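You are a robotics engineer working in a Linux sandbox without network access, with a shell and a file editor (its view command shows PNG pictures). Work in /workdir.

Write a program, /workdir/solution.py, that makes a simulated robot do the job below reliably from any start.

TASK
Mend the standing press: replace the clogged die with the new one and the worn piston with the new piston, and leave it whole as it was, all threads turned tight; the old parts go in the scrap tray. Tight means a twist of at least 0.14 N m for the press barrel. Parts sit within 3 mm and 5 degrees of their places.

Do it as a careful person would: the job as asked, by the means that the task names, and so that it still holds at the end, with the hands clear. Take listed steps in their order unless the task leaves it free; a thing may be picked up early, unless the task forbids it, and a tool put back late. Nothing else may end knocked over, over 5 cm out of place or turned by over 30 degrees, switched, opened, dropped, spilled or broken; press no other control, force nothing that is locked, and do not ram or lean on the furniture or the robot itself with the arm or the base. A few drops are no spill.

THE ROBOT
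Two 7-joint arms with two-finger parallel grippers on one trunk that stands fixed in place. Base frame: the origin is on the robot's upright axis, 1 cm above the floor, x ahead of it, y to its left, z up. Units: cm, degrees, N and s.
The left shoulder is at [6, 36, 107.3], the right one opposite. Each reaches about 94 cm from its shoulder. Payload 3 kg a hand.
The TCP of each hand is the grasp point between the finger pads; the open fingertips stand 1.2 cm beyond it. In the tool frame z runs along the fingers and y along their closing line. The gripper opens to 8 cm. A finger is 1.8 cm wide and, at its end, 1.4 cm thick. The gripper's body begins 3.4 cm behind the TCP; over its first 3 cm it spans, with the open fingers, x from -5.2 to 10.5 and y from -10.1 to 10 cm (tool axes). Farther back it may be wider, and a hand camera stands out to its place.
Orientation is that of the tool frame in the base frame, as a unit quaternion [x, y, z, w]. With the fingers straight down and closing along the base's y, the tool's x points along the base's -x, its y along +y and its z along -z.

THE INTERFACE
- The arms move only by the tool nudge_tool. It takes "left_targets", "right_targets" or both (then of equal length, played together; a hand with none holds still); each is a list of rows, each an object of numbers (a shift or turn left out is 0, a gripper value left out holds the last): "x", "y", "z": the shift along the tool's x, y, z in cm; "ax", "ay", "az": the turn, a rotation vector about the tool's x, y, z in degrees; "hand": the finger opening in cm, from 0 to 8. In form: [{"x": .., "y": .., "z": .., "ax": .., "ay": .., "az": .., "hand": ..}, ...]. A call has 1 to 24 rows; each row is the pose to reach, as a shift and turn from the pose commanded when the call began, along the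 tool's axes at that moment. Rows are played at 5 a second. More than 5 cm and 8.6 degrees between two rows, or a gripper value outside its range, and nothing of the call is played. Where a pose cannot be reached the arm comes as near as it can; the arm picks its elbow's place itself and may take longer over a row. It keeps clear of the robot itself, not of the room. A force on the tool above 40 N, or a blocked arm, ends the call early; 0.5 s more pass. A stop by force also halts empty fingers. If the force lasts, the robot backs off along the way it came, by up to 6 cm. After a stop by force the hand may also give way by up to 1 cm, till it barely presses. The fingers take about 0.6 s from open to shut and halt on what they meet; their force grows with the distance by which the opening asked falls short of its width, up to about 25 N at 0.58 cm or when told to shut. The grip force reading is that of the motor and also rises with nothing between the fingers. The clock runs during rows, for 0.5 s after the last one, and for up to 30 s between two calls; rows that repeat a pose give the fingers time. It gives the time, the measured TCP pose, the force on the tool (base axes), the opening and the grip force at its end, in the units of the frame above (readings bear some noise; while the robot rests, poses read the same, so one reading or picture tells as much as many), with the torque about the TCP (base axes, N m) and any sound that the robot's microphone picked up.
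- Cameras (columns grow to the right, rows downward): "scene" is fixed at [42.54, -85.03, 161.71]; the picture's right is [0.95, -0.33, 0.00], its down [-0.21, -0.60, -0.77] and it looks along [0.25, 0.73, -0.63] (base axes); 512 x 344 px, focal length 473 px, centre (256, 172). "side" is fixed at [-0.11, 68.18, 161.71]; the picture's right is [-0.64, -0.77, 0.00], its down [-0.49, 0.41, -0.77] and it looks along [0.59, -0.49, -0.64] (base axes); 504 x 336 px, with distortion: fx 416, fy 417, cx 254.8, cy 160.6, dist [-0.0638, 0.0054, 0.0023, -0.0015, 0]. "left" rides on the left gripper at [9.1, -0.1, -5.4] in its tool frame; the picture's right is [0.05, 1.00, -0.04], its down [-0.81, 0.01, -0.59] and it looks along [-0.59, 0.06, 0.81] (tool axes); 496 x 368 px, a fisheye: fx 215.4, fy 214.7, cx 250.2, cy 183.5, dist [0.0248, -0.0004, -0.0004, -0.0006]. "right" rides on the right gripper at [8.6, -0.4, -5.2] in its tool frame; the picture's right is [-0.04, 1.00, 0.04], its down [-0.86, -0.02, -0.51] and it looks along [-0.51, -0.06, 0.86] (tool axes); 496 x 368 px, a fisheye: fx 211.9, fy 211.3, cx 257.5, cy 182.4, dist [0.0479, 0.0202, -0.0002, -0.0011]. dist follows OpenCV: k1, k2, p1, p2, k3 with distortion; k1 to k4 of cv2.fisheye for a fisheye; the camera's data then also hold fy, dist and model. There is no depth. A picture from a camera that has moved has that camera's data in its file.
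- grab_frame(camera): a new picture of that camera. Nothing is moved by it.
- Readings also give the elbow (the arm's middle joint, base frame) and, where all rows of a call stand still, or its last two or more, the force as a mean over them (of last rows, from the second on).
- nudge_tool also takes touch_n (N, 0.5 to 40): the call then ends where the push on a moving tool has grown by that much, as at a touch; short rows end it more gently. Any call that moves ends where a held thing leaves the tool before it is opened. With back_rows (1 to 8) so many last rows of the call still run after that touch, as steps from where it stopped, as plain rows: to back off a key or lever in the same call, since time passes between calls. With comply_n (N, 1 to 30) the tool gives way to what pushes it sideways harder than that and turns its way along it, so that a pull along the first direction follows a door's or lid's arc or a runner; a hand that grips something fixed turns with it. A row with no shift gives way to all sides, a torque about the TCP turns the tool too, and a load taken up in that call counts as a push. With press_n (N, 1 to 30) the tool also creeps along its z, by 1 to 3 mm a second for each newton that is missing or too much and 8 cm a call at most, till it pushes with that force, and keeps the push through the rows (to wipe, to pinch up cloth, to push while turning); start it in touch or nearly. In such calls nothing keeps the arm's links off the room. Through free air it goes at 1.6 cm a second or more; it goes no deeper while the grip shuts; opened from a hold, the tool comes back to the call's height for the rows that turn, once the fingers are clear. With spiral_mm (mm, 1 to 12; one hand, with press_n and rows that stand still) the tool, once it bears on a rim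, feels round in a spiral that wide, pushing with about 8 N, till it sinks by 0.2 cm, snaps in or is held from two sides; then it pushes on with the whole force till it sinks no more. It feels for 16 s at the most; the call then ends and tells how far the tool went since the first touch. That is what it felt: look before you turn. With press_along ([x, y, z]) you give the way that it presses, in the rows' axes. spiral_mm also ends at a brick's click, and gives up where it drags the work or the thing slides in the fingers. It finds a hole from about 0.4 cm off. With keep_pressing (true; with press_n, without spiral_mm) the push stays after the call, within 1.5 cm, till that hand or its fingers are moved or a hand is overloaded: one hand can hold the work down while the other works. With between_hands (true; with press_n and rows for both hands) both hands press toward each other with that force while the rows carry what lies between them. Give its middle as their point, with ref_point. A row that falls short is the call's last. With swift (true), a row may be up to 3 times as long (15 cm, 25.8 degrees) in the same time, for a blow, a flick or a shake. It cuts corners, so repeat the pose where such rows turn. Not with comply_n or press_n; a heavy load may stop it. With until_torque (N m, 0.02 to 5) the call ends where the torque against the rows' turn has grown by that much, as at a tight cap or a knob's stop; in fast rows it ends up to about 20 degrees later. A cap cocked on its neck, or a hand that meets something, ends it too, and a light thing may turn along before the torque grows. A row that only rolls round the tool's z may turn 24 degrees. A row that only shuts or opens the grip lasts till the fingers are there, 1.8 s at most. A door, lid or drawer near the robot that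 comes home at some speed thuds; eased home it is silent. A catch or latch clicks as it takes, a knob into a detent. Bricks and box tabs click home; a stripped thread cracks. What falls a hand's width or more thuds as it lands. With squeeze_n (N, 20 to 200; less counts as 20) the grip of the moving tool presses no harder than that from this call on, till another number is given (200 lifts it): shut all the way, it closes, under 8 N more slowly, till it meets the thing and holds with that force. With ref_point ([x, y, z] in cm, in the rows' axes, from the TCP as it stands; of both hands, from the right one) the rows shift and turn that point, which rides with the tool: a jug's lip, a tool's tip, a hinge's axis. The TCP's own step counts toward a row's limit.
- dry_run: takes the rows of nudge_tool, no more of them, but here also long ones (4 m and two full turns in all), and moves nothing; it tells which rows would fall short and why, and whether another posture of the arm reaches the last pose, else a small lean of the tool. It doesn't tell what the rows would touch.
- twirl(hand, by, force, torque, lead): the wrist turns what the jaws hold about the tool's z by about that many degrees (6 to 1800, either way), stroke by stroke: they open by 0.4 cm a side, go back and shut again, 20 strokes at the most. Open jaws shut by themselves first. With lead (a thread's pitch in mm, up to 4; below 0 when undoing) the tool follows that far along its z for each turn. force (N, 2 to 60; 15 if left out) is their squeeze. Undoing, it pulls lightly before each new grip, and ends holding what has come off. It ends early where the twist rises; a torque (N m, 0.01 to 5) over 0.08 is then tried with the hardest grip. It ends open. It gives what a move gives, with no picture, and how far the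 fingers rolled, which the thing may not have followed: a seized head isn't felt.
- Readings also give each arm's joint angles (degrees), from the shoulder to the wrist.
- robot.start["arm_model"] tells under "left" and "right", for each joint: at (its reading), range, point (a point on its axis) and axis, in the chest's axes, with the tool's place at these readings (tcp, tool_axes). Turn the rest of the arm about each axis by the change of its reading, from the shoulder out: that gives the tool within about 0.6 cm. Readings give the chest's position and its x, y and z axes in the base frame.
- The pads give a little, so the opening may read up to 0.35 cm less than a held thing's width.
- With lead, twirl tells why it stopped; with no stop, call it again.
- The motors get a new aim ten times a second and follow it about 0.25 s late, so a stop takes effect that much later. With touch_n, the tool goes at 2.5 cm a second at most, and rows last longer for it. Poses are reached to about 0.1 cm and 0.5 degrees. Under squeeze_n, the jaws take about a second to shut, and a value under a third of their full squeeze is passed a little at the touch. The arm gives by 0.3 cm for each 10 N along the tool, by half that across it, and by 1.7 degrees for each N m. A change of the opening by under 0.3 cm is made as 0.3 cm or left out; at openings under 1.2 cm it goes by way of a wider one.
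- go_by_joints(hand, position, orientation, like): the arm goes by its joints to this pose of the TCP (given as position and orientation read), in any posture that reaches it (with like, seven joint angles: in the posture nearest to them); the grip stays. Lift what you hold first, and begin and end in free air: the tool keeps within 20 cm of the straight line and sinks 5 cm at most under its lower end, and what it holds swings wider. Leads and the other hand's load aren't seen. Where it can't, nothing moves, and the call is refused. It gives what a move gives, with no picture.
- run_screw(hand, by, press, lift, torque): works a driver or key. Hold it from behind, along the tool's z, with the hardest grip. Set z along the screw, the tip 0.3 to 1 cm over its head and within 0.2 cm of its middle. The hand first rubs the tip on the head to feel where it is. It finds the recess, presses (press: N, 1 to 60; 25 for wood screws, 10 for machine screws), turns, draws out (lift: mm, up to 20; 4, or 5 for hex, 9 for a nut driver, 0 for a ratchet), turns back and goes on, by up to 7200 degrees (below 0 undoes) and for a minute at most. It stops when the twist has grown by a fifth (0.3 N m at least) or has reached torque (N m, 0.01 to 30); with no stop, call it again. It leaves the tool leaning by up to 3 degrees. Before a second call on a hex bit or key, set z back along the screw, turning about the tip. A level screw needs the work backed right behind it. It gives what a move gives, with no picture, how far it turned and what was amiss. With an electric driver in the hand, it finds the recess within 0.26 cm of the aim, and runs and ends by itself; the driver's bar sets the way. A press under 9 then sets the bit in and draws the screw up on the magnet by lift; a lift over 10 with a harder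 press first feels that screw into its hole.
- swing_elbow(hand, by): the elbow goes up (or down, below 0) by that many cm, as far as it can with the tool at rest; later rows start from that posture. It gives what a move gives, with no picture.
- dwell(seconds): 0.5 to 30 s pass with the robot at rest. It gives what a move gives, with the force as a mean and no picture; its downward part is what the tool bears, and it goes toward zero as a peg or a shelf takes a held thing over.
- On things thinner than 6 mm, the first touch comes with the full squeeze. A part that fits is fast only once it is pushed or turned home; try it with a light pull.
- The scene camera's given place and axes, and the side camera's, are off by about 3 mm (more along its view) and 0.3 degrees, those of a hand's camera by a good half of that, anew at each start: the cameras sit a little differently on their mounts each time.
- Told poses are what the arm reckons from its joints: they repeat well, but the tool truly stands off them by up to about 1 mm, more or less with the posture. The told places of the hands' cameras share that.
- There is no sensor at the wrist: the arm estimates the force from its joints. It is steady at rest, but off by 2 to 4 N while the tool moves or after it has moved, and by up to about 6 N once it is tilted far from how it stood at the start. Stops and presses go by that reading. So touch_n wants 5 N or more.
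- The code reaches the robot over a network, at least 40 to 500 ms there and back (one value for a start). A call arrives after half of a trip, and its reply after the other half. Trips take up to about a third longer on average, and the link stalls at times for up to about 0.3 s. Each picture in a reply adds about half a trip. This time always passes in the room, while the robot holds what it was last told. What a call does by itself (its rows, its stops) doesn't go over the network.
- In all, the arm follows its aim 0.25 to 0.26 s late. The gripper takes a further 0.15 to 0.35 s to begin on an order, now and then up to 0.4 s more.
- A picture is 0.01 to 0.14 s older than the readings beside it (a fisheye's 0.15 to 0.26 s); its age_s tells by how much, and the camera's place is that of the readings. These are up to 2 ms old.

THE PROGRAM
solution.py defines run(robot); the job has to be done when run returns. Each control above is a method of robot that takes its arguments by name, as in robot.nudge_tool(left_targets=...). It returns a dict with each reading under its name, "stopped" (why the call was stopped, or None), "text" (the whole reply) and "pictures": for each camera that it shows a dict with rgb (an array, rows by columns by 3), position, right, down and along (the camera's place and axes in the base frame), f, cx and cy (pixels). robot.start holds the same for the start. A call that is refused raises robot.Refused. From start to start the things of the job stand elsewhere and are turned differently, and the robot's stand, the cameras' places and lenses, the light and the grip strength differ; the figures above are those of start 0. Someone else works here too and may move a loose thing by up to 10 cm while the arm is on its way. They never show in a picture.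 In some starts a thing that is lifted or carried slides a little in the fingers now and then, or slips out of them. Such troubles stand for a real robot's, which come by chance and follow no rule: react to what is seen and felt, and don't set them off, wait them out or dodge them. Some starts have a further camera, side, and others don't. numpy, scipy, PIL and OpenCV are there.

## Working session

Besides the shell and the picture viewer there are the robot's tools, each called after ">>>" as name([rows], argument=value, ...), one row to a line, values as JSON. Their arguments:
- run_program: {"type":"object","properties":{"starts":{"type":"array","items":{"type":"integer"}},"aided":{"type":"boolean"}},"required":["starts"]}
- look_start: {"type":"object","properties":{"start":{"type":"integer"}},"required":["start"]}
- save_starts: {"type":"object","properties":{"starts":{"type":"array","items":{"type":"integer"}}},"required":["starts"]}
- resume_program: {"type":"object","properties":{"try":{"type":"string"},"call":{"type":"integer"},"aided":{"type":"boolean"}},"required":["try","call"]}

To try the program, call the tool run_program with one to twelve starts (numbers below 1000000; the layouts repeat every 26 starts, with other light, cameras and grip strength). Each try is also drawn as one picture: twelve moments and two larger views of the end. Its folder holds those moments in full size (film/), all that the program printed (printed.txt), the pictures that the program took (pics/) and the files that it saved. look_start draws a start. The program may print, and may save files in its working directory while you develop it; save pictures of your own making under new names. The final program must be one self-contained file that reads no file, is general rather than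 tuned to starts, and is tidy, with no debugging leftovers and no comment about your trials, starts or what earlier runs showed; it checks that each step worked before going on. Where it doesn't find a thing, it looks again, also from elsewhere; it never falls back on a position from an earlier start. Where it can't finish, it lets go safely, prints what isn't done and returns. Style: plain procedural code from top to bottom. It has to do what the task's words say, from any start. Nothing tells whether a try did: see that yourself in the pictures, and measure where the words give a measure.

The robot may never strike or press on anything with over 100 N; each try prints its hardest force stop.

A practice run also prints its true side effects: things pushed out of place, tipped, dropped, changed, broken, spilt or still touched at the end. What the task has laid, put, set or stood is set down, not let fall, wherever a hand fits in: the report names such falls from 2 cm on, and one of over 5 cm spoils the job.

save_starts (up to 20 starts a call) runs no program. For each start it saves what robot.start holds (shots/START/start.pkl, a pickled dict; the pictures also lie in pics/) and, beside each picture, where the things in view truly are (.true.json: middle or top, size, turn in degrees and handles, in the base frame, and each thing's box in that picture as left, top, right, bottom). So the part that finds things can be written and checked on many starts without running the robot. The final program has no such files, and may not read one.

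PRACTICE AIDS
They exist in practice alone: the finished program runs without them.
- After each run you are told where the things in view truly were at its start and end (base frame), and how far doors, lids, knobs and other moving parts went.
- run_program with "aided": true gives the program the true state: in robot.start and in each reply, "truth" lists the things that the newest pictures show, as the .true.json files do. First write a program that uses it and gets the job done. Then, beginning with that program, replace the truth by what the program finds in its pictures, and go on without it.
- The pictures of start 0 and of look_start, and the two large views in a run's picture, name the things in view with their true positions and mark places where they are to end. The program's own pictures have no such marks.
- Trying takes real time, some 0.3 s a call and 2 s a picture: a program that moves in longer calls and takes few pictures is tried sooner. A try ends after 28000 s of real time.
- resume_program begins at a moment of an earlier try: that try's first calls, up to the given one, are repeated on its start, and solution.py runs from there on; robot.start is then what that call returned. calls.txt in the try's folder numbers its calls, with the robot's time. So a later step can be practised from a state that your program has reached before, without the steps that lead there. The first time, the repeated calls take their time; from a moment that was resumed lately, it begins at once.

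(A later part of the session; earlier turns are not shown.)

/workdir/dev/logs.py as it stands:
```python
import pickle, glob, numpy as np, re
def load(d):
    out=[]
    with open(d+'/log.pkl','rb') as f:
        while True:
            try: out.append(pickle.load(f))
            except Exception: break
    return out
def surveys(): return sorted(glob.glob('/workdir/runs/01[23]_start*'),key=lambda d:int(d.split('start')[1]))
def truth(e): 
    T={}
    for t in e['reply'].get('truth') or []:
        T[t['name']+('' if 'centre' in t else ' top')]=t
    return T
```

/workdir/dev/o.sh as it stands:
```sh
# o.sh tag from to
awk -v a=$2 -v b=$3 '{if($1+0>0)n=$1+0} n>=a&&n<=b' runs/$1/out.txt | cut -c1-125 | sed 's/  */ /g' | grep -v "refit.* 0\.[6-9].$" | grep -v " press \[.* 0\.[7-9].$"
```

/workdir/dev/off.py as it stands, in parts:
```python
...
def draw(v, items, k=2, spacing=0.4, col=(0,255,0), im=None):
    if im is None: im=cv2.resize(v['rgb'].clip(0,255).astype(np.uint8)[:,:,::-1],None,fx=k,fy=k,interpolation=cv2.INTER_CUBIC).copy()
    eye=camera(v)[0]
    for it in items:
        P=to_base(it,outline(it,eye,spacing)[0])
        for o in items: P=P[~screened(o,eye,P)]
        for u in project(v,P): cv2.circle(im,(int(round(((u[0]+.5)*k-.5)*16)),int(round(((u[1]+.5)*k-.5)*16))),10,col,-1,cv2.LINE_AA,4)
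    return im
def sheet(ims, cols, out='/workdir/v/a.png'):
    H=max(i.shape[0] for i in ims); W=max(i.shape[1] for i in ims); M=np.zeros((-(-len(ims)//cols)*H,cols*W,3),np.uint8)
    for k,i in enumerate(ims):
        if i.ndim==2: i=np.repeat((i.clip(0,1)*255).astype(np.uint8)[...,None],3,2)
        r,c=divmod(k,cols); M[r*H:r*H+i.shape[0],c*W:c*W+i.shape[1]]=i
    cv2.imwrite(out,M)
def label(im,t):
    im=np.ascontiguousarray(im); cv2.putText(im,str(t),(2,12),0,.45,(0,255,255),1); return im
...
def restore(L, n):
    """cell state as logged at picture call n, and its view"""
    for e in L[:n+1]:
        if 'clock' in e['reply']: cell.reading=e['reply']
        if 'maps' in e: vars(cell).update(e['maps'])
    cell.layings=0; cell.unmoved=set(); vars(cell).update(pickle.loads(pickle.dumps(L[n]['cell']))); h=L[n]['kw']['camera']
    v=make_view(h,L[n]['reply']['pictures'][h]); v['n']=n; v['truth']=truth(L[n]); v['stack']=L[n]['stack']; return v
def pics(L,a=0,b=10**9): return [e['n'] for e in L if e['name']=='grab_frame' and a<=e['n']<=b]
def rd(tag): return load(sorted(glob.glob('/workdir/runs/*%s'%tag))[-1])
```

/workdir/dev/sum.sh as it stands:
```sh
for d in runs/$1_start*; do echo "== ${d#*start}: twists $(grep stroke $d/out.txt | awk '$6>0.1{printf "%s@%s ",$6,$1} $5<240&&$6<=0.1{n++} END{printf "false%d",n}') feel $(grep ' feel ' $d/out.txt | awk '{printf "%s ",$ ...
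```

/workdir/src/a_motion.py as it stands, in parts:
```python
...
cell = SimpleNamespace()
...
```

>>> run_program(starts=[266,290,276,277,278,279,280,281,282,283,284,285])

```text
start 266: the program ran to its end; ended at 1009 s after 588 calls; force stops 0; side effects: none; picture: runs/030_start266/film.png
truly, at the start (base frame, cm): press stand middle [60.8, 7.2, 80.8], turned -75.0 degrees; new die middle [66.6, 32.0, 75.3], turned 127.0 degrees; new piston middle [71.5, 35.0, 78.0], turned -1.0 degrees; press bar middle [60.8, 7.2, 86.9], turned -75.0 degrees; press barrel middle [60.8, 7.2, 81.3], turned -97.0 degrees; worn piston middle [60.8, 7.2, 82.9], turned -75.0 degrees; scrap tray top [78.5, -10.2, 73.9], turned -63.0 degrees; spares block middle [67.9, 35.2, 74.8], turned -74.0 degrees; folded red t-shirt middle [62.4, 53.8, 76.6], turned -79.0 degrees; folded white t-shirt middle [62.0, 54.1, 74.5], turned -82.0 degrees; scrap tray middle [78.5, -10.2, 75.0], turned -63.0 degrees; square tray middle [75.4, -39.2, 74.8], turned -78.0 degrees
truly, at the end (base frame, cm): press stand middle [61.1, 7.3, 80.8], turned -81.0 degrees; new die middle [61.1, 7.3, 78.9], turned -164.0 degrees; new piston middle [61.1, 7.4, 82.9], turned -38.0 degrees; press bar middle [61.2, 7.3, 86.9], turned -81.0 degrees; press barrel middle [61.1, 7.3, 81.1], turned 128.0 degrees; clogged die middle [79.6, -9.5, 74.6], turned -49.0 degrees; worn piston middle [75.6, -13.8, 77.3], turned -90.0 degrees; scrap tray top [78.5, -10.2, 73.9], turned -63.0 degrees; folded red t-shirt middle [62.4, 53.8, 76.6], turned -79.0 degrees; folded white t-shirt middle [62.0, 54.1, 74.5], turned -82.0 degrees; spares block middle [67.9, 35.2, 74.8], turned -74.0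 degrees; square tray middle [75.4, -39.2, 74.8], turned -78.0 degrees
The press is mended. | 589 calls 940 s

start 290: the program ran to its end; ended at 1057 s after 623 calls; force stops 0; side effects: none; picture: runs/030_start290/film.png
truly, at the start (base frame, cm): press stand middle [67.3, 14.2, 81.0], turned -96.0 degrees; new die middle [86.9, 29.4, 74.2], turned 13.0 degrees; new piston middle [87.4, 18.5, 74.8], turned 72.0 degrees; press bar middle [67.3, 14.2, 87.3], turned -96.0 degrees; press barrel middle [67.3, 14.2, 81.4], turned 151.0 degrees; worn piston middle [67.3, 14.2, 83.2], turned -96.0 degrees; scrap tray top [77.8, -21.1, 73.9], turned -99.0 degrees; scrap tray middle [77.8, -21.1, 74.9], turned -99.0 degrees; metal ring mould middle [77.5, -2.5, 74.4], turned -109.0 degrees; spares block middle [80.4, 25.4, 74.8], turned -100.0 degrees; metal ring mould middle [81.8, -35.7, 74.4], turned 170.0 degrees; square tray middle [62.7, -43.0, 74.9], turned -100.0 degrees; folded red t-shirt middle [81.3, 46.0, 76.6], turned -99.0 degrees
truly, at the end (base frame, cm): press stand middle [67.6, 14.3, 81.0], turned -99.0 degrees; new die middle [67.6, 14.3, 79.1], turned -7.0 degrees; new piston middle [67.6, 14.3, 83.2], turned -20.0 degrees; press bar middle [67.7, 14.2, 87.3], turned -99.0 degrees; press barrel middle [67.6, 14.3, 81.3], turned -134.0 degrees; clogged die middle [80.7, -21.0, 74.6], turned -150.0 degrees; worn piston middle [74.7, -16.8, 77.3], turned -110.0 degrees; scrap tray top [77.8, -21.1, 73.9], turned -99.0 degrees; square tray middle [62.7, -43.0, 74.9], turned -100.0 degrees
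The press is mended. | 624 calls 953 s

start 276: the program ran to its end; ended at 1026 s after 621 calls; force stops 0; side effects: none; picture: runs/030_start276/film.png
truly, at the start (base frame, cm): press stand middle [63.6, 5.3, 81.0], turned -85.0 degrees; new die middle [70.6, 19.9, 75.3], turned -163.0 degrees; new piston middle [73.5, 29.6, 78.1], turned 119.0 degrees; press bar middle [63.6, 5.3, 87.2], turned -85.0 degrees; press barrel middle [63.6, 5.3, 81.3], turned -85.0 degrees; worn piston middle [63.6, 5.3, 83.1], turned -85.0 degrees; scrap tray top [77.5, -19.6, 73.9], turned -109.0 degrees; scrap tray middle [77.5, -19.6, 74.8], turned -109.0 degrees; square tray middle [72.8, -41.9, 74.8], turned -87.0 degrees; metal ring mould middle [78.1, 0.9, 74.6], turned -96.0 degrees; metal ring mould middle [90.7, -34.6, 74.6], turned -146.0 degrees; spares block middle [73.3, 26.2, 74.8], turned -93.0 degrees
truly, at the end (base frame, cm): press stand middle [63.8, 5.2, 81.0], turned -85.0 degrees; new die middle [63.8, 5.2, 79.0], turned 92.0 degrees; new piston middle [63.7, 5.2, 83.1], turned 103.0 degrees; press bar middle [63.8, 5.1, 87.2], turned -85.0 degrees; press barrel middle [63.8, 5.2, 81.3], turned 123.0 degrees; clogged die middle [78.3, -17.3, 74.5], turned -80.0 degrees; worn piston middle [73.1, -20.2, 77.3], turned -100.0 degrees; scrap tray top [77.5, -19.6, 73.9], turned -109.0 degrees; folded red t-shirt middle [70.8, 49.0, 76.6], turned -86.0 degrees; folded white t-shirt middle [70.5, 49.4, 74.5], turned -88.0 degrees; square tray middle [72.8, -41.9, 74.8], turned -87.0 degrees
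The press is mended. | 622 calls 905 s

start 277: the program ran to its end; ended at 1369 s after 762 calls; force stops 0; side effects: none; picture: runs/030_start277/film.png
truly, at the start (base frame, cm): press stand middle [71.1, 15.9, 82.0], turned -74.0 degrees; new die middle [73.0, 40.2, 75.9], turned -33.0 degrees; new piston middle [81.9, 30.1, 75.3], turned -163.0 degrees; press bar middle [71.1, 15.9, 88.7], turned -74.0 degrees; press barrel middle [71.1, 15.9, 82.3], turned -74.0 degrees; worn piston middle [71.1, 15.9, 84.3], turned -74.0 degrees; scrap tray top [82.3, -5.4, 74.2], turned -72.0 degrees; scrap tray middle [82.3, -5.4, 75.2], turned -72.0 degrees; square tray middle [84.2, -29.5, 75.2], turned -77.0 degrees; folded red t-shirt middle [67.2, 59.8, 77.0], turned -76.0 degrees; spares block middle [74.8, 40.9, 75.3], turned -71.0 degrees
truly, at the end (base frame, cm): press stand middle [71.2, 15.9, 82.0], turned -74.0 degrees; new die middle [71.2, 15.9, 79.9], turned -136.0 degrees; new piston middle [71.1, 16.0, 84.3], turned 112.0 degrees; press bar middle [71.1, 15.9, 88.7], turned -74.0 degrees; press barrel middle [71.2, 15.9, 82.3], turned 81.0 degrees; clogged die middle [78.9, -6.4, 75.0], turned -39.0 degrees; worn piston middle [86.0, -3.6, 77.9], turned -100.0 degrees; scrap tray top [82.3, -5.4, 74.2], turned -72.0 degrees; folded red t-shirt middle [67.2, 59.8, 77.0], turned -76.0 degrees; folded white t-shirt middle [66.8, 60.1, 74.9], turned -79.0 degrees; spares block middle [74.9, 41.0, 75.3], turned -70.0 degrees
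The press is mended. | 763 calls 1239 s

start 278: the program ran to its end; ended at 1118 s after 724 calls; force stops 0; side effects: none; picture: runs/030_start278/film.png
truly, at the start (base frame, cm): press stand middle [65.4, 9.3, 81.6], turned -76.0 degrees; new die middle [66.6, 28.3, 75.0], turned -172.0 degrees; new piston middle [77.4, 35.7, 78.7], turned -73.0 degrees; press bar middle [65.4, 9.3, 87.5], turned -76.0 degrees; press barrel middle [65.4, 9.3, 81.8], turned -76.0 degrees; worn piston middle [65.4, 9.3, 83.6], turned -76.0 degrees; scrap tray top [80.8, -10.3, 74.7], turned -88.0 degrees; scrap tray middle [80.8, -10.3, 75.7], turned -88.0 degrees; metal ring mould middle [76.7, 7.2, 75.4], turned -94.0 degrees; square tray middle [73.1, -38.1, 75.7], turned -89.0 degrees
truly, at the end (base frame, cm): press stand middle [65.7, 9.5, 81.6], turned -77.0 degrees; new die middle [65.6, 9.5, 79.7], turned -149.0 degrees; new piston middle [65.6, 9.4, 83.6], turned -102.0 degrees; press bar middle [65.7, 9.4, 87.5], turned -77.0 degrees; press barrel middle [65.7, 9.5, 81.8], turned 16.0 degrees; clogged die middle [77.7, -10.2, 75.4], turned 50.0 degrees; worn piston middle [82.8, -13.1, 78.0], turned -90.0 degrees; scrap tray top [80.8, -10.3, 74.7], turned -88.0 degrees; folded red t-shirt middle [67.3, 54.9, 77.5], turned -83.0 degrees; folded white t-shirt middle [66.9, 55.2, 75.4], turned -86.0 degrees; square tray middle [73.1, -38.1, 75.7], turned -89.0 degrees; spares block middle [74.5, 35.9, 75.7], turned -83.0 degrees
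The press is mended. | 725 calls 1049 s

start 279: the program ran to its end; ended at 966 s after 557 calls; force stops 0; side effects: none; picture: runs/030_start279/film.png
truly, at the start (base frame, cm): press stand middle [68.0, 7.1, 82.9], turned -116.0 degrees; new die middle [78.1, 22.9, 76.7], turned 176.0 degrees; new piston middle [84.4, 23.5, 79.7], turned 94.0 degrees; press bar middle [68.0, 7.1, 89.6], turned -116.0 degrees; press barrel middle [68.0, 7.1, 83.2], turned -116.0 degrees; worn piston middle [68.0, 7.1, 85.2], turned -116.0 degrees; scrap tray top [72.0, -19.6, 75.1], turned -95.0 degrees; scrap tray middle [72.0, -19.6, 76.0], turned -95.0 degrees; square tray middle [61.7, -40.4, 76.0], turned -103.0 degrees; spares block middle [83.1, 27.0, 76.2], turned -103.0 degrees; metal ring mould middle [81.1, -34.1, 75.8], turned 167.0 degrees
truly, at the end (base frame, cm): press stand middle [68.1, 7.3, 82.9], turned -116.0 degrees; new die middle [68.0, 7.3, 80.7], turned -90.0 degrees; new piston middle [68.0, 7.2, 85.2], turned 78.0 degrees; press bar middle [68.1, 7.3, 89.6], turned -116.0 degrees; press barrel middle [68.1, 7.3, 83.1], turned -23.0 degrees; clogged die middle [73.1, -19.1, 75.8], turned -150.0 degrees; worn piston middle [68.4, -15.5, 78.8], turned -130.0 degrees; scrap tray top [72.0, -19.6, 75.1], turned -95.0 degrees; square tray middle [61.7, -40.4, 76.0], turned -103.0 degrees
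The press is mended. | 558 calls 896 s

start 280: the program ran to its end; ended at 1111 s after 678 calls; force stops 0; side effects: none; picture: runs/030_start280/film.png
truly, at the start (base frame, cm): press stand middle [73.1, 12.0, 81.2], turned -73.0 degrees; new die middle [72.0, 39.6, 74.5], turned -131.0 degrees; new piston middle [77.9, 33.9, 74.5], turned 87.0 degrees; press bar middle [73.1, 12.0, 87.9], turned -73.0 degrees; press barrel middle [73.1, 12.0, 81.5], turned -73.0 degrees; worn piston middle [73.1, 12.0, 83.5], turned -73.0 degrees; scrap tray top [74.6, -12.2, 73.5], turned -90.0 degrees; scrap tray middle [74.6, -12.2, 74.4], turned -90.0 degrees; folded red t-shirt middle [61.0, 56.1, 76.2], turned -78.0 degrees; spares block middle [67.6, 35.3, 74.6], turned -74.0 degrees; folded white t-shirt middle [60.7, 56.4, 74.2], turned -80.0 degrees; square tray middle [75.5, -33.7, 74.5], turned -79.0 degrees
truly, at the end (base frame, cm): press stand middle [73.2, 12.0, 81.2], turned -73.0 degrees; new die middle [73.3, 12.0, 79.1], turned -161.0 degrees; new piston middle [73.3, 12.0, 83.5], turned 58.0 degrees; press bar middle [73.2, 12.1, 87.9], turned -73.0 degrees; press barrel middle [73.2, 12.0, 81.5], turned 41.0 degrees; clogged die middle [73.6, -11.1, 74.2], turned -50.0 degrees; worn piston middle [77.8, -13.8, 77.2], turned -160.0 degrees; scrap tray top [74.5, -12.7, 73.5], turned -90.0 degrees; folded red t-shirt middle [61.0, 56.1, 76.2], turned -78.0 degrees; folded white t-shirt middle [60.7, 56.4, 74.2], turned -80.0 degrees; spares block middle [67.5, 35.3, 74.6], turned -74.0 degrees
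The press is mended. | 679 calls 1031 s

start 281: the simulator could not run this start; take another

start 282: the program ran to its end; ended at 1300 s after 732 calls; force stops 0; side effects: none; picture: runs/030_start282/film.png
truly, at the start (base frame, cm): press stand middle [68.5, -7.5, 81.1], turned -91.0 degrees; new die middle [83.9, 20.7, 75.2], turned 136.0 degrees; new piston middle [72.8, 14.1, 74.6], turned 119.0 degrees; press bar middle [68.5, -7.5, 87.5], turned -91.0 degrees; press barrel middle [68.5, -7.5, 81.4], turned -91.0 degrees; worn piston middle [68.5, -7.5, 83.3], turned -91.0 degrees; scrap tray top [82.4, -26.6, 73.7], turned -97.0 degrees
truly, at the end (base frame, cm): press stand middle [68.5, -7.4, 81.1], turned -94.0 degrees; new die middle [68.5, -7.4, 79.0], turned -136.0 degrees; new piston middle [68.6, -7.4, 83.3], turned 4.0 degrees; press bar middle [68.6, -7.4, 87.5], turned -94.0 degrees; press barrel middle [68.5, -7.4, 81.4], turned -56.0 degrees; clogged die middle [82.1, -24.2, 74.4], turned -60.0 degrees; worn piston middle [79.1, -28.6, 77.2], turned -120.0 degrees; scrap tray top [82.4, -26.6, 73.7], turned -97.0 degrees; square tray middle [71.8, -53.4, 74.7], turned -95.0 degrees
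The press is mended. | 733 calls 1150 s

start 283: the program ran to its end; ended at 992 s after 520 calls; force stops 0; side effects: none; picture: runs/030_start283/film.png
truly, at the start (base frame, cm): press stand middle [59.8, 14.9, 82.1], turned -79.0 degrees; new die middle [72.2, 30.9, 75.8], turned 178.0 degrees; new piston middle [68.4, 27.4, 78.9], turned 122.0 degrees; press bar middle [59.8, 14.9, 89.1], turned -79.0 degrees; press barrel middle [59.8, 14.9, 82.5], turned -79.0 degrees; worn piston middle [59.8, 14.9, 84.5], turned -79.0 degrees; scrap tray top [71.7, -8.1, 74.2], turned -97.0 degrees; spares block middle [69.5, 34.2, 75.3], turned -91.0 degrees; folded red t-shirt middle [61.6, 54.8, 76.9], turned -79.0 degrees; folded white t-shirt middle [61.3, 55.1, 74.8], turned -81.0 degrees
truly, at the end (base frame, cm): press stand middle [59.9, 14.9, 82.1], turned -79.0 degrees; new die middle [59.9, 14.9, 80.0], turned 119.0 degrees; new piston middle [60.0, 14.9, 84.5], turned 113.0 degrees; press bar middle [60.0, 14.9, 89.1], turned -79.0 degrees; press barrel middle [59.9, 14.9, 82.4], turned -175.0 degrees; clogged die middle [74.8, -8.2, 75.0], turned -140.0 degrees; worn piston middle [69.4, -4.9, 78.0], turned -120.0 degrees; scrap tray top [71.7, -8.1, 74.2], turned -97.0 degrees; folded red t-shirt middle [61.6, 54.8, 76.9], turned -79.0 degrees; folded white t-shirt middle [61.3, 55.1, 74.8], turned -81.0 degrees; spares block middle [69.5, 34.2, 75.3], turned -91.0 degrees; square tray middle [74.7, -35.2, 75.2], turned -80.0 degrees
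The press is mended. | 521 calls 846 s

start 284: the program ran to its end; ended at 1219 s after 661 calls; force stops 0; side effects: none; picture: runs/030_start284/film.png
truly, at the start (base frame, cm): press stand middle [63.8, 5.1, 82.2], turned -93.0 degrees; new die middle [72.1, 26.3, 76.1], turned 26.0 degrees; new piston middle [73.3, 35.0, 77.7], turned -19.0 degrees; press bar middle [63.8, 5.1, 88.9], turned -93.0 degrees; press barrel middle [63.8, 5.1, 82.5], turned -93.0 degrees; worn piston middle [63.8, 5.1, 84.5], turned -93.0 degrees; scrap tray top [76.0, -18.0, 74.4], turned -87.0 degrees; folded red t-shirt middle [62.6, 50.2, 77.2], turned -81.0 degrees; scrap tray middle [76.0, -18.0, 75.4], turned -87.0 degrees; folded white t-shirt middle [62.3, 50.5, 75.1], turned -83.0 degrees; spares block middle [71.7, 26.9, 75.5], turned -47.0 degrees; metal ring mould middle [74.1, 3.0, 75.1], turned -91.0 degrees
truly, at the end (base frame, cm): press stand middle [63.9, 5.3, 82.2], turned -93.0 degrees; new die middle [63.9, 5.3, 80.1], turned 31.0 degrees; new piston middle [63.9, 5.3, 84.5], turned -52.0 degrees; press bar middle [63.9, 5.3, 88.9], turned -94.0 degrees; press barrel middle [63.9, 5.3, 82.5], turned -88.0 degrees; clogged die middle [80.2, -17.3, 75.2], turned -130.0 degrees; worn piston middle [72.6, -14.3, 78.1], turned -110.0 degrees; scrap tray top [76.0, -18.0, 74.4], turned -87.0 degrees; folded red t-shirt middle [62.6, 50.2, 77.2], turned -81.0 degrees; folded white t-shirt middle [62.3, 50.5, 75.1], turned -83.0 degrees; square tray middle [72.7, -40.2, 75.5], turned -82.0 degrees; spares block middle [71.7, 26.9, 75.5], turned -47.0 degrees
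The press is mended. | 662 calls 1095 s

start 285: the program ran to its end; ended at 895 s after 531 calls; force stops 0; side effects: none; picture: runs/030_start285/film.png
truly, at the start (base frame, cm): press stand middle [67.7, 24.7, 82.3], turned -77.0 degrees; new die middle [72.0, 43.1, 76.4], turned 89.0 degrees; new piston middle [65.5, 49.7, 78.0], turned 126.0 degrees; press bar middle [67.7, 24.7, 88.8], turned -77.0 degrees; press barrel middle [67.7, 24.7, 82.7], turned -149.0 degrees; worn piston middle [67.7, 24.7, 84.5], turned -77.0 degrees; scrap tray top [75.2, 1.5, 74.9], turned -91.0 degrees
truly, at the end (base frame, cm): press stand middle [67.7, 24.8, 82.3], turned -77.0 degrees; new die middle [67.7, 24.8, 80.2], turned 142.0 degrees; new piston middle [67.7, 24.8, 84.5], turned 119.0 degrees; press bar middle [67.7, 24.8, 88.8], turned -77.0 degrees; press barrel middle [67.7, 24.8, 82.5], turned -1.0 degrees; clogged die middle [77.0, -0.7, 75.6], turned -73.0 degrees; worn piston middle [72.4, 4.4, 78.4], turned -92.0 degrees; scrap tray top [75.2, 1.5, 74.9], turned -91.0 degrees; folded red t-shirt middle [62.0, 69.2, 77.5], turned -75.0 degrees; spares block middle [72.7, 50.3, 75.9], turned -118.0 degrees; folded white t-shirt middle [61.7, 69.5, 75.5], turned -78.0 degrees
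The press is mended. | 532 calls 787 s
```

View /workdir/runs/030_start266/film.png

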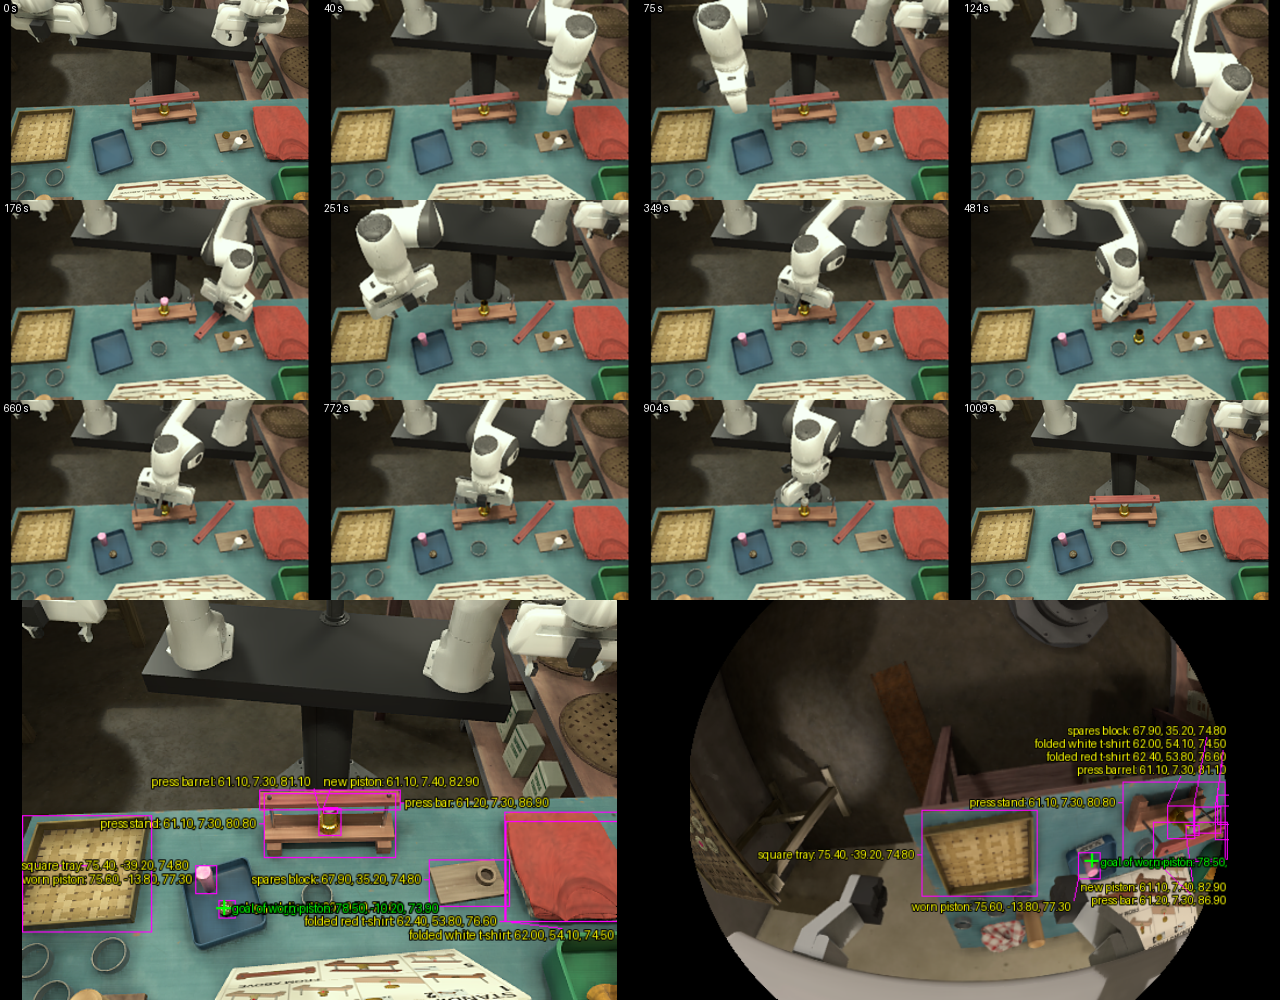

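```bash
cd /workdir && sh dev/sum.sh 030
```

```text
== 266: twists 0.16@460 0.19@470 0.18@482 0.37@494 false1 feel 0.18 0.03 0.01 0.03 0.04  pecks 3 3 3 3 bumps 
== 276: twists 0.15@517 0.25@528 false6 feel 0.12 0.00 -0.01 0.00 0.02  pecks 4 2 3 3 bumps 
   341 tighten barrel: not seen in place: barrel
== 277: twists 0.33@550 false2 feel 0.10 0.01 -0.03 0.02 -0.00  pecks 0 0 3 2 3 3 bumps 
   335 install new die: the left hand stopped on its way ( the held thing left the tool; the commanded pose is n
   596 install new piston: the wrist can't get to the new piston that way
   603 install new piston: not seen in place: bar
== 278: twists 0.21@597 0.24@637 false5 feel -0.09 -0.01 -0.01 -0.01 0.00  pecks 3 24 2 3 3 bumps 
== 279: twists 0.33@466 false3 feel -0.15 -0.01 -0.01 0.03 0.02  pecks 3 2 3 3 bumps 
== 280: twists 0.28@494 false0 feel -0.16 0.01 0.01 -0.00 0.01  pecks 3 2 3 0 3 bumps 
== 281: twists 0.22@473 0.22@486 0.15@497 0.29@507 false0 feel -0.21 -0.01 -0.01  pecks 3 2 0 bumps 
   527 install new piston: the left hand stopped on its way ( the held thing left the tool; the commanded pose i
   554 install new piston: there is no way to move the new piston as it lies
   572 install new piston: there is no way to move the new piston as it lies
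   590 install new piston: there is no way to move the new piston as it lies
   608 install new piston: there is no way to move the new piston as it lies
   626 install new piston: there is no way to move the new piston as it lies
   644 install new piston: there is no way to move the new piston as it lies
   662 install new piston: there is no way to move the new piston as it lies
   680 install new piston: there is no way to move the new piston as it lies
   698 install new piston: there is no way to move the new piston as it lies
   716 install new piston: there is no way to move the new piston as it lies
   734 install new piston: there is no way to move the new piston as it lies
== 282: twists 0.36@500 false2 feel 0.28 0.00 -0.02 0.03 0.03  pecks 3 2 4 3 bumps 
   351 tighten barrel: not seen in place: barrel
   544 install new piston: the wrist can't get to the new piston that way
== 283: twists 0.30@432 false0 feel 0.00 0.03 -0.01 0.04 0.01  pecks 3 2 3 3 bumps 
== 284: twists 0.31@573 false1 feel 0.03 -0.02 -0.02 -0.01 -0.01  pecks 4 2 3 3 bumps 
   31 survey : the press doesn't show clearly
   368 tighten barrel: not seen in place: barrel
   432 tighten barrel: lifting the barrel was stopped ( the held thing left the tool; the commanded pose is now 
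== 285: twists 0.24@434 false0 feel 0.16 -0.01 -0.02 -0.01 -0.01  pecks 3 3 3 3 bumps 
== 290: twists 0.19@448 0.12@460 0.30@472 false0 feel -0.21 -0.03 -0.00 -0.03 0.01  pecks 3 3 3 3 bumps 
```

```bash
cd /workdir && ls runs/030_start281 | head; sh dev/o.sh 030_start281 515 600 | cut -c1-220; python - <<'E'
exec(open('dev/off.py').read())
L=rd('030_start281'); P=pics(L); print(len(L),P[-8:])
v=restore(L,P[-1])
for k,t in cell.things.items(): print(k,t['point'],t['axes'][:,2])
for k,t in v['truth'].items(): print(k,t.get('centre'),t.get('tilt'),t.get('yaw'))
print(L[-1]['name'],L[-1]['stack'],L[-1]['reply'].get('clock'))
E
```

```text
log.pkl
out.txt
pics
printed.txt
solution.py
515 == install new piston t811
515 == pick new piston left lean0 c0.0 t811
525 grasp [-0.02 -0. 3.18] p-0.1 w2.86
527 == mate new piston t828
527 STOP stopped in row 5 (left hand): the held thing left the tool; the commanded pose is now the measured one ['install',
install new piston: the left hand stopped on its way (stopped in row 5 (left hand): the held thing left the tool; the command
530 == seek new piston t833
544 locate new piston -> [92.33 39.85 74.66] t90 0.66
553 locate new piston -> [92.32 39.84 74.56] t86 0.64
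554 == install new piston t871
554 == put_aside new piston t871
554 == shove new piston t871
install new piston: there is no way to move the new piston as it lies
554 == seek new piston t871
562 locate new piston -> [92.31 39.86 74.62] t88 0.61
571 locate new piston -> [92.34 39.86 74.53] t86 0.64
572 == install new piston t903
572 == put_aside new piston t903
572 == shove new piston t903
install new piston: there is no way to move the new piston as it lies
572 == seek new piston t903
580 locate new piston -> [92.27 39.84 74.67] t87 0.61
589 locate new piston -> [92.29 39.85 74.59] t86 0.64
590 == install new piston t933
590 == put_aside new piston t933
590 == shove new piston t933
install new piston: there is no way to move the new piston as it lies
590 == seek new piston t933
598 locate new piston -> [92.32 39.86 74.63] t88 0.60
1022 [1000, 1003, 1006, 1009, 1012, 1015, 1018, 1021]
stand [77.41 15.59 73.17] [0. 0. 1.]
bar [64.05 11.95 73.86] [-0.  0.  1.]
worn piston [70.18 -8.15 77.07] [0. 0. 1.]
barrel [77.41 15.59 81.11] [0. 0. 1.]
clogged die [75.97 -9.42 74.27] [-0. -0.  1.]
tray [ 74.5  -10.    73.17] [0. 0. 1.]
block [69.7  37.55 73.17] [-0.  0.  1.]
new piston [92.31 39.86 74.65] [0.47 0.88 0.01]
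new die [77.41 15.59 78.84] [0. 0. 1.]
grab_frame ['recover', 'seek', 'study', 'views_round', 'look'] None
```

```bash
cd /workdir && python - <<'E'
exec(open('dev/off.py').read())
L=rd('030_start281'); P=pics(L,530,554); print(P)
ims=[]
for n in P[-6:]:
    v=restore(L,n); ims.append(label(draw(v,[],k=1),n))
sheet(ims,3)
E
tail -3 runs/030_start281/printed.txt | cut -c1-300; cat dev/t_up.py
```

```text
[533, 538, 544, 547, 550, 553]
# plan sequence to stand a lying piston up:  tag[:seed] ...
exec(open('dev/off.py').read())
import time
def s(h):
    _,roll,tw,_,_=arm_posture(h['hand'],h['point'][None],h['axes'][None])
    return '%s%.0f,%.0f l%.0f r%.0f w%.0f c%.1f'%(h['hand'][0].upper(),*h['point'][:2],length(swing(-UP,h['axes'][:,2])),roll[0],tw[0],holds(h['hand'],name,[(0,h['item'])],h['grasp'],h['width']-h['grasp'][2])[0]['cost'])
import os; name=os.environ.get('N','new piston')
for a in sys.argv[2:]:
    tag,*seed=a.split(':'); L=rd(tag)
    for when in sys.argv[1]:
        P=pics(L)
        n=[n for n in P if L[n]['stack'][0]=='put_aside'][0] if when=='e' else [n for n in P if L[n]['stack'][0]=='tighten'][0 if name=='barrel' else -1]
        restore(L,n); cell.held=None; cell.tried=[]; cell.layings=[]; t=time.time()
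        if seed:
            rng=np.random.default_rng(int(seed[0])+int(tag[-3:])); p0=cell.things[name]['point']
            while True:
                it=resting(cell.things[name],turn(UP*rng.uniform(0,360))@turn([0,97 if name=='barrel' else 87,0]),[p0+np.r_[rng.uniform(-5,5,2),0]],cell.table)[0]; E=edge_points(it,.5)
                if min(distance(o,E).min() for k,o in cell.things.items() if k in('stand','block'))>1 and map_value(cell.clutter,E,1).max()==0: break
            cell.things[name]=it
        out=[]
        for k in range(4):
            ch=table_places(name); ways=[best_transfer(name,p) for p in ch]
            costs=[w['cost']+(2+2*len(cell.layings))*r for r,w in enumerate(ways)]
            if np.isinf(min(costs)): out.append('NO WAY %s %s'%(cell.things[name]['point'],cell.things[name]['axes'][:,2])); break
            r=np.argmin(costs); w=ways[r]; cell.layings+=[cell.things[name]]*r; put=[h for p in ch for h in holds(w['hand'],name,p,w['grasp'])[:1]][0]
            out.append('[%.0f %.0f] '%tuple(costs)+s(w)+' > '+s(put)); cell.things[name]=put['item']
            if tilt(put['item'])<1: break
        print(tag[-3:],len(out),' | '.join(out[-1:] if len(out)<4 and 'NO' not in out[-1] else out),'%.0fs'%(time.time()-t),flush=True)
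```

View /workdir/v/a.png

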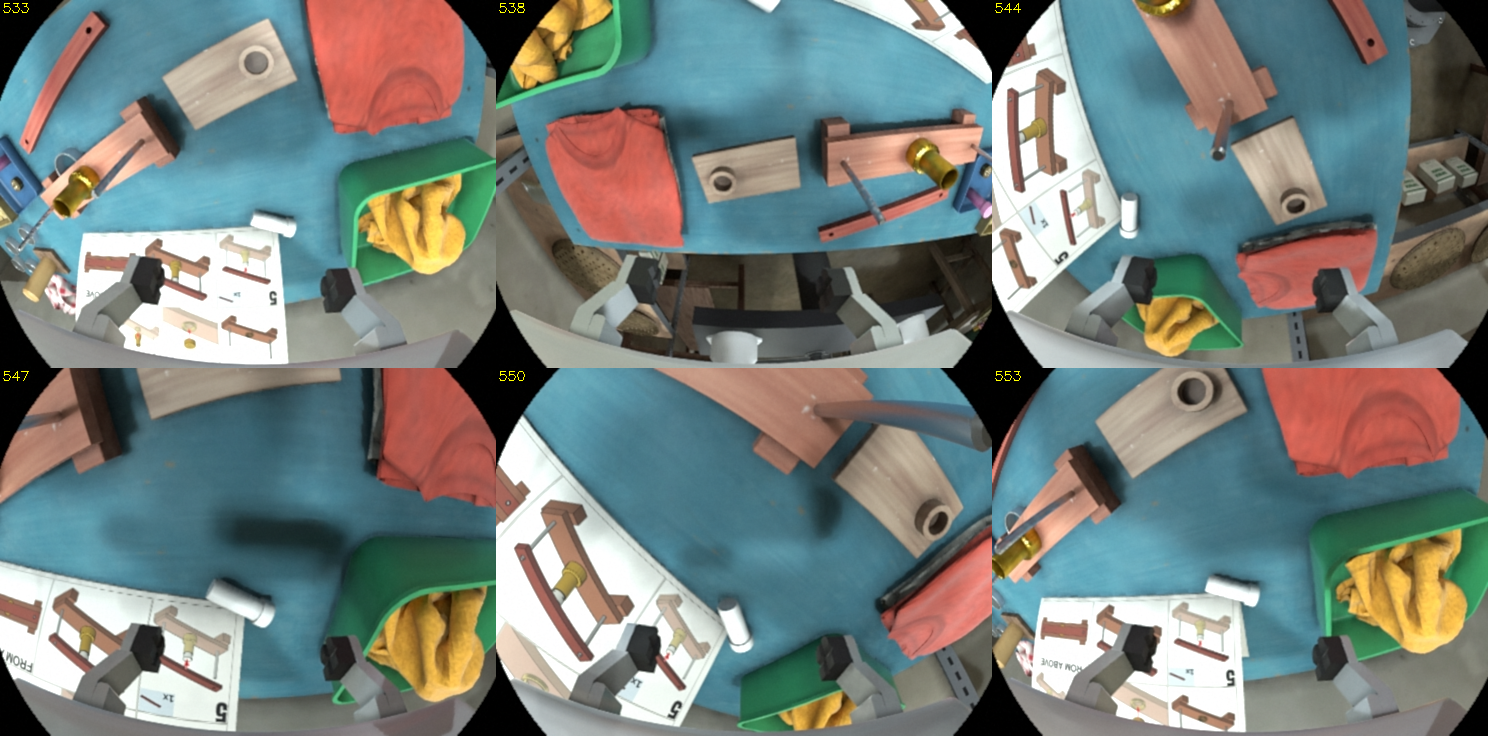

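```bash
cd /workdir && cat dev/wrap.py; grep -n '"piston"' src/b_vision.py src/c_fit.py src/d_find.py | cut -c1-200; ls dev; ls runs/030_start280; ls runs/030_start281/pics | wc -l; ls -la runs/030_start281/log.pkl; free -g
```

```text
# ---- development logging (not part of the final program)
import pickle as _pk, time as _time, traceback as _tb, sys as _sys, copy as _copy, functools as _ft
np.set_printoptions(precision=2, suppress=True, linewidth=200)
class _Proxy:
    def __init__(s, robot):
        s._r = robot; s.start = robot.start; s.Refused = robot.Refused; s.n = 0; s.maps = None
        s.f = open('log.pkl', 'wb'); s.T = {}; s.t0 = _time.time(); s._rec('start', {}, robot.start)
    def _rec(s, name, kw, r):
        for t in r.get('truth') or []:
            if 'centre' in t: s.T[t['name']] = t
            elif 'top' in t: s.T[t['name'] + ' top'] = t
        stack = [f.name for f in _tb.extract_stack() if not f.name.startswith(('_', '<'))]
        stack = stack[stack.index('persevere') + 1:-1] if 'persevere' in stack else []
        e = dict(n=s.n, name=name, kw=kw, reply=dict(r), stack=stack, real=_time.time() - s.t0, cpu=_time.process_time())
        if name == 'grab_frame':
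            e['cell'] = {k: v for k, v in vars(cell).items() if k not in ('robot', 'reading', 'bare', 'top', 'clutter', 'in_reach', 'views')}
            if cell.clutter is not s.maps:
                s.maps = cell.clutter; e['maps'] = {k: v for k, v in vars(cell).items() if k in ('bare', 'top', 'clutter', 'in_reach')}
        _pk.dump(e, s.f); s.f.flush(); s.n += 1
        if name == 'dry_run' and 'every row' not in r['text']: print(s.n - 1, '  DRY', r['text'])
        if r.get('sound') or 'sound' in r.get('text', ''): print(s.n - 1, '  SOUND', [l for l in r['text'].split('\n') if 'sound' in l])
        if r.get('stopped') and 'as was asked' not in r['stopped'] and 'amount asked' not in r['stopped']: print(s.n - 1, '  STOP', r['stopped'], stack)
    def __getattr__(s, name):
        def call(**kw):
            if s.n > 1900: raise RuntimeError('practice cap')
            r = getattr(s._r, name)(**kw); s._rec(name, kw, r); return r
        return call
def _short(x):
    if isinstance(x, dict) and 'solids' in x: return '%s t%.0f' % (x['point'], tilt(x))
    if isinstance(x, dict) and 'cost' in x: return '%s lean%.0f c%.1f' % (x['hand'], length(swing(-UP, x['axes'][:, 2])), x['cost'])
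    if isinstance(x, (bool, np.bool_, str)) or x is None: return str(x)
    if isinstance(x, int): return str(x)
    if isinstance(x, (float, np.floating)): return '%.2f' % x
    if isinstance(x, tuple) and len(x) == 3 and np.shape(x[1]) == (3, 3): return '%s p%.1f w%.2f' % (x[0], np.degrees(np.arctan2(-x[1][0, 2], -x[1][2, 2])), x[2])
    if isinstance(x, tuple): return ' '.join(_short(y) for y in x)
    return ''
def _trace(f, before=False):
    @_ft.wraps(f)
    def _g(*a, **k):
        if before: print(PX.n, '==', f.__name__, _short(a), 't%.0f' % cell.reading['clock'])
        r = f(*a, **k)
        if not before: print(PX.n - 1, '  ', f.__name__, ' '.join(x for x in a if isinstance(x, str)), '->', _short(r))
        return r
    return _g
for _n in 'survey shove put_aside scrap unscrew install tighten mate pick seek set_down inspect'.split():
    if _n in globals(): globals()[_n] = _trace(globals()[_n], True)
for _n in 'lower feel locate find_tray check_grasp stroke'.split(): globals()[_n] = _trace(globals()[_n])
def _grasp_truth(f):
    def _g(*a):
        r = f(*a); h = cell.held; t = PX.T.get({'bar': 'press bar', 'barrel': 'press barrel'}.get(h['name'], h['name'])); p, A = tool(h['hand'])
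        print(PX.n - 1, '   grasp', _short(h['grasp']), *(('true', (t['centre'] - p) @ A, t['tilt']) if t else ()))
        return r
    return _g
note_grasp, check_grasp = _grasp_truth(note_grasp), _grasp_truth(check_grasp)
_fit, _judge = fit, judge
def fit(*a, **k):
    r = _fit(*a, **k)
    if _sys._getframe(1).f_code.co_name in ('comes_free',): print(PX.n - 1, '   press', r[0][0]['point'] - cell.things['stand']['point'], '%.2f' % r[1])
    if _sys._getframe(1).f_code.co_name == 'true_up': print(PX.n - 1, '   true_up %.2f' % r[1], cell.trim)
    return r
def judge(name, item, *a, **k):
    r = _judge(name, item, *a, **k)
    if _sys._getframe(1).f_code.co_name in ('refit', 'inspect', 'seated'): print(PX.n - 1, '   refit', name, r[0]['point'] - item['point'], 't%.1f %.2f' % (tilt(r[0]), r[1]))
    return r
_refit_press = refit_press
def refit_press(views):
    a = cell.things['stand']; r = _refit_press(views); b = cell.things['stand']
    print(PX.n - 1, '   stand', r, (b['point'] - a['point'])[:2], '%.1f' % turn_vector(b['axes'] @ a['axes'].T)[2]); return r
_persevere = persevere
def _p(*a):
    try: return _persevere(*a)
    except Stuck: raise
    except Exception: _tb.print_exc(file=_sys.stdout); raise
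persevere = _p
_run = run
def run(robot):
    global PX
    PX = _Proxy(robot); out = _sys.stdout; _sys.stdout = open('out.txt', 'w', buffering=1)
    try: _run(PX)
    except Exception: _tb.print_exc(file=_sys.stdout)
    finally: _sys.stdout.close(); _sys.stdout = out; print(open('out.txt').read().strip().split('\n')[-1][:90], '|', PX.n, 'calls', round(_time.time() - PX.t0), 's')
src/b_vision.py:25:    "piston": [cylinder(1.19, (-3.5, 2.15)), cylinder(1.5, (2.15, 3.5))],
src/d_find.py:7:         "worn piston": ("piston", "pink"), "new piston": ("piston", "white"),
src/d_find.py:12:SEAT_HEIGHT = {"die": 5.75, "barrel": 8.05, "piston": 9.95, "bar": 14.15}
src/d_find.py:13:RIM = {"die": 0.4, "barrel": 0.8, "piston": 5.0, "bar": 1.95}
src/d_find.py:201:    sunk = item["shape"] == "piston" and distance(cell.things["barrel"], end_of(item, -1)) < 0
src/d_find.py:238:    rivals = [item for item in other_things(name, *cell.lost) if item["shape"] in ("die", "piston", "barrel") and not grounded]
armchk.py
calls.py
cell26.pkl
cell27.pkl
cell28.pkl
cell29.pkl
cell30.pkl
cell31.pkl
cell32.pkl
cell33.pkl
cell34.pkl
cell35.pkl
cell36.pkl
cell37.pkl
cell38.pkl
cell39.pkl
cell41.pkl
cell42.pkl
cell43.pkl
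cell44.pkl
cell45.pkl
cell46.pkl
cell47.pkl
cell48.pkl
cell49.pkl
cell51.pkl
col.py
drop.py
drop2.py
e1.py
e2.py
e3.py
e4.py
e5.py
e6.py
e7.py
e8.py
ed.py
grasps.pkl
lay.py
lib0.py
logs.py
mk_grasps.py
o.sh
off.py
s1.py
shape.py
show.py
sum.sh
t_bar.py
t_bar2.py
t_bar3.py
t_cal.py
t_dark.py
t_dbg.py
t_far.py
t_focal.py
t_gate.py
t_grasp.py
t_hold.py
t_map.py
t_mate.py
t_parts.py
t_peck.py
t_plan.py
t_press.py
t_push.py
t_rank.py
t_refit.py
t_remap.py
t_seat.py
t_slide.py
t_slip.py
t_survey.py
t_tight.py
t_tray.py
t_up.py
t_white.py
timing.py
wrap.py
calls.txt
film
film.png
log.pkl
out.txt
pics
printed.txt
solution.py
446
-rw-r--r-- 1 agent agent 131758906 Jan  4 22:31 runs/030_start281/log.pkl
               total        used        free      shared  buff/cache   available
Mem:               3           0           2           0           0           3
Swap:              0           0           0
```

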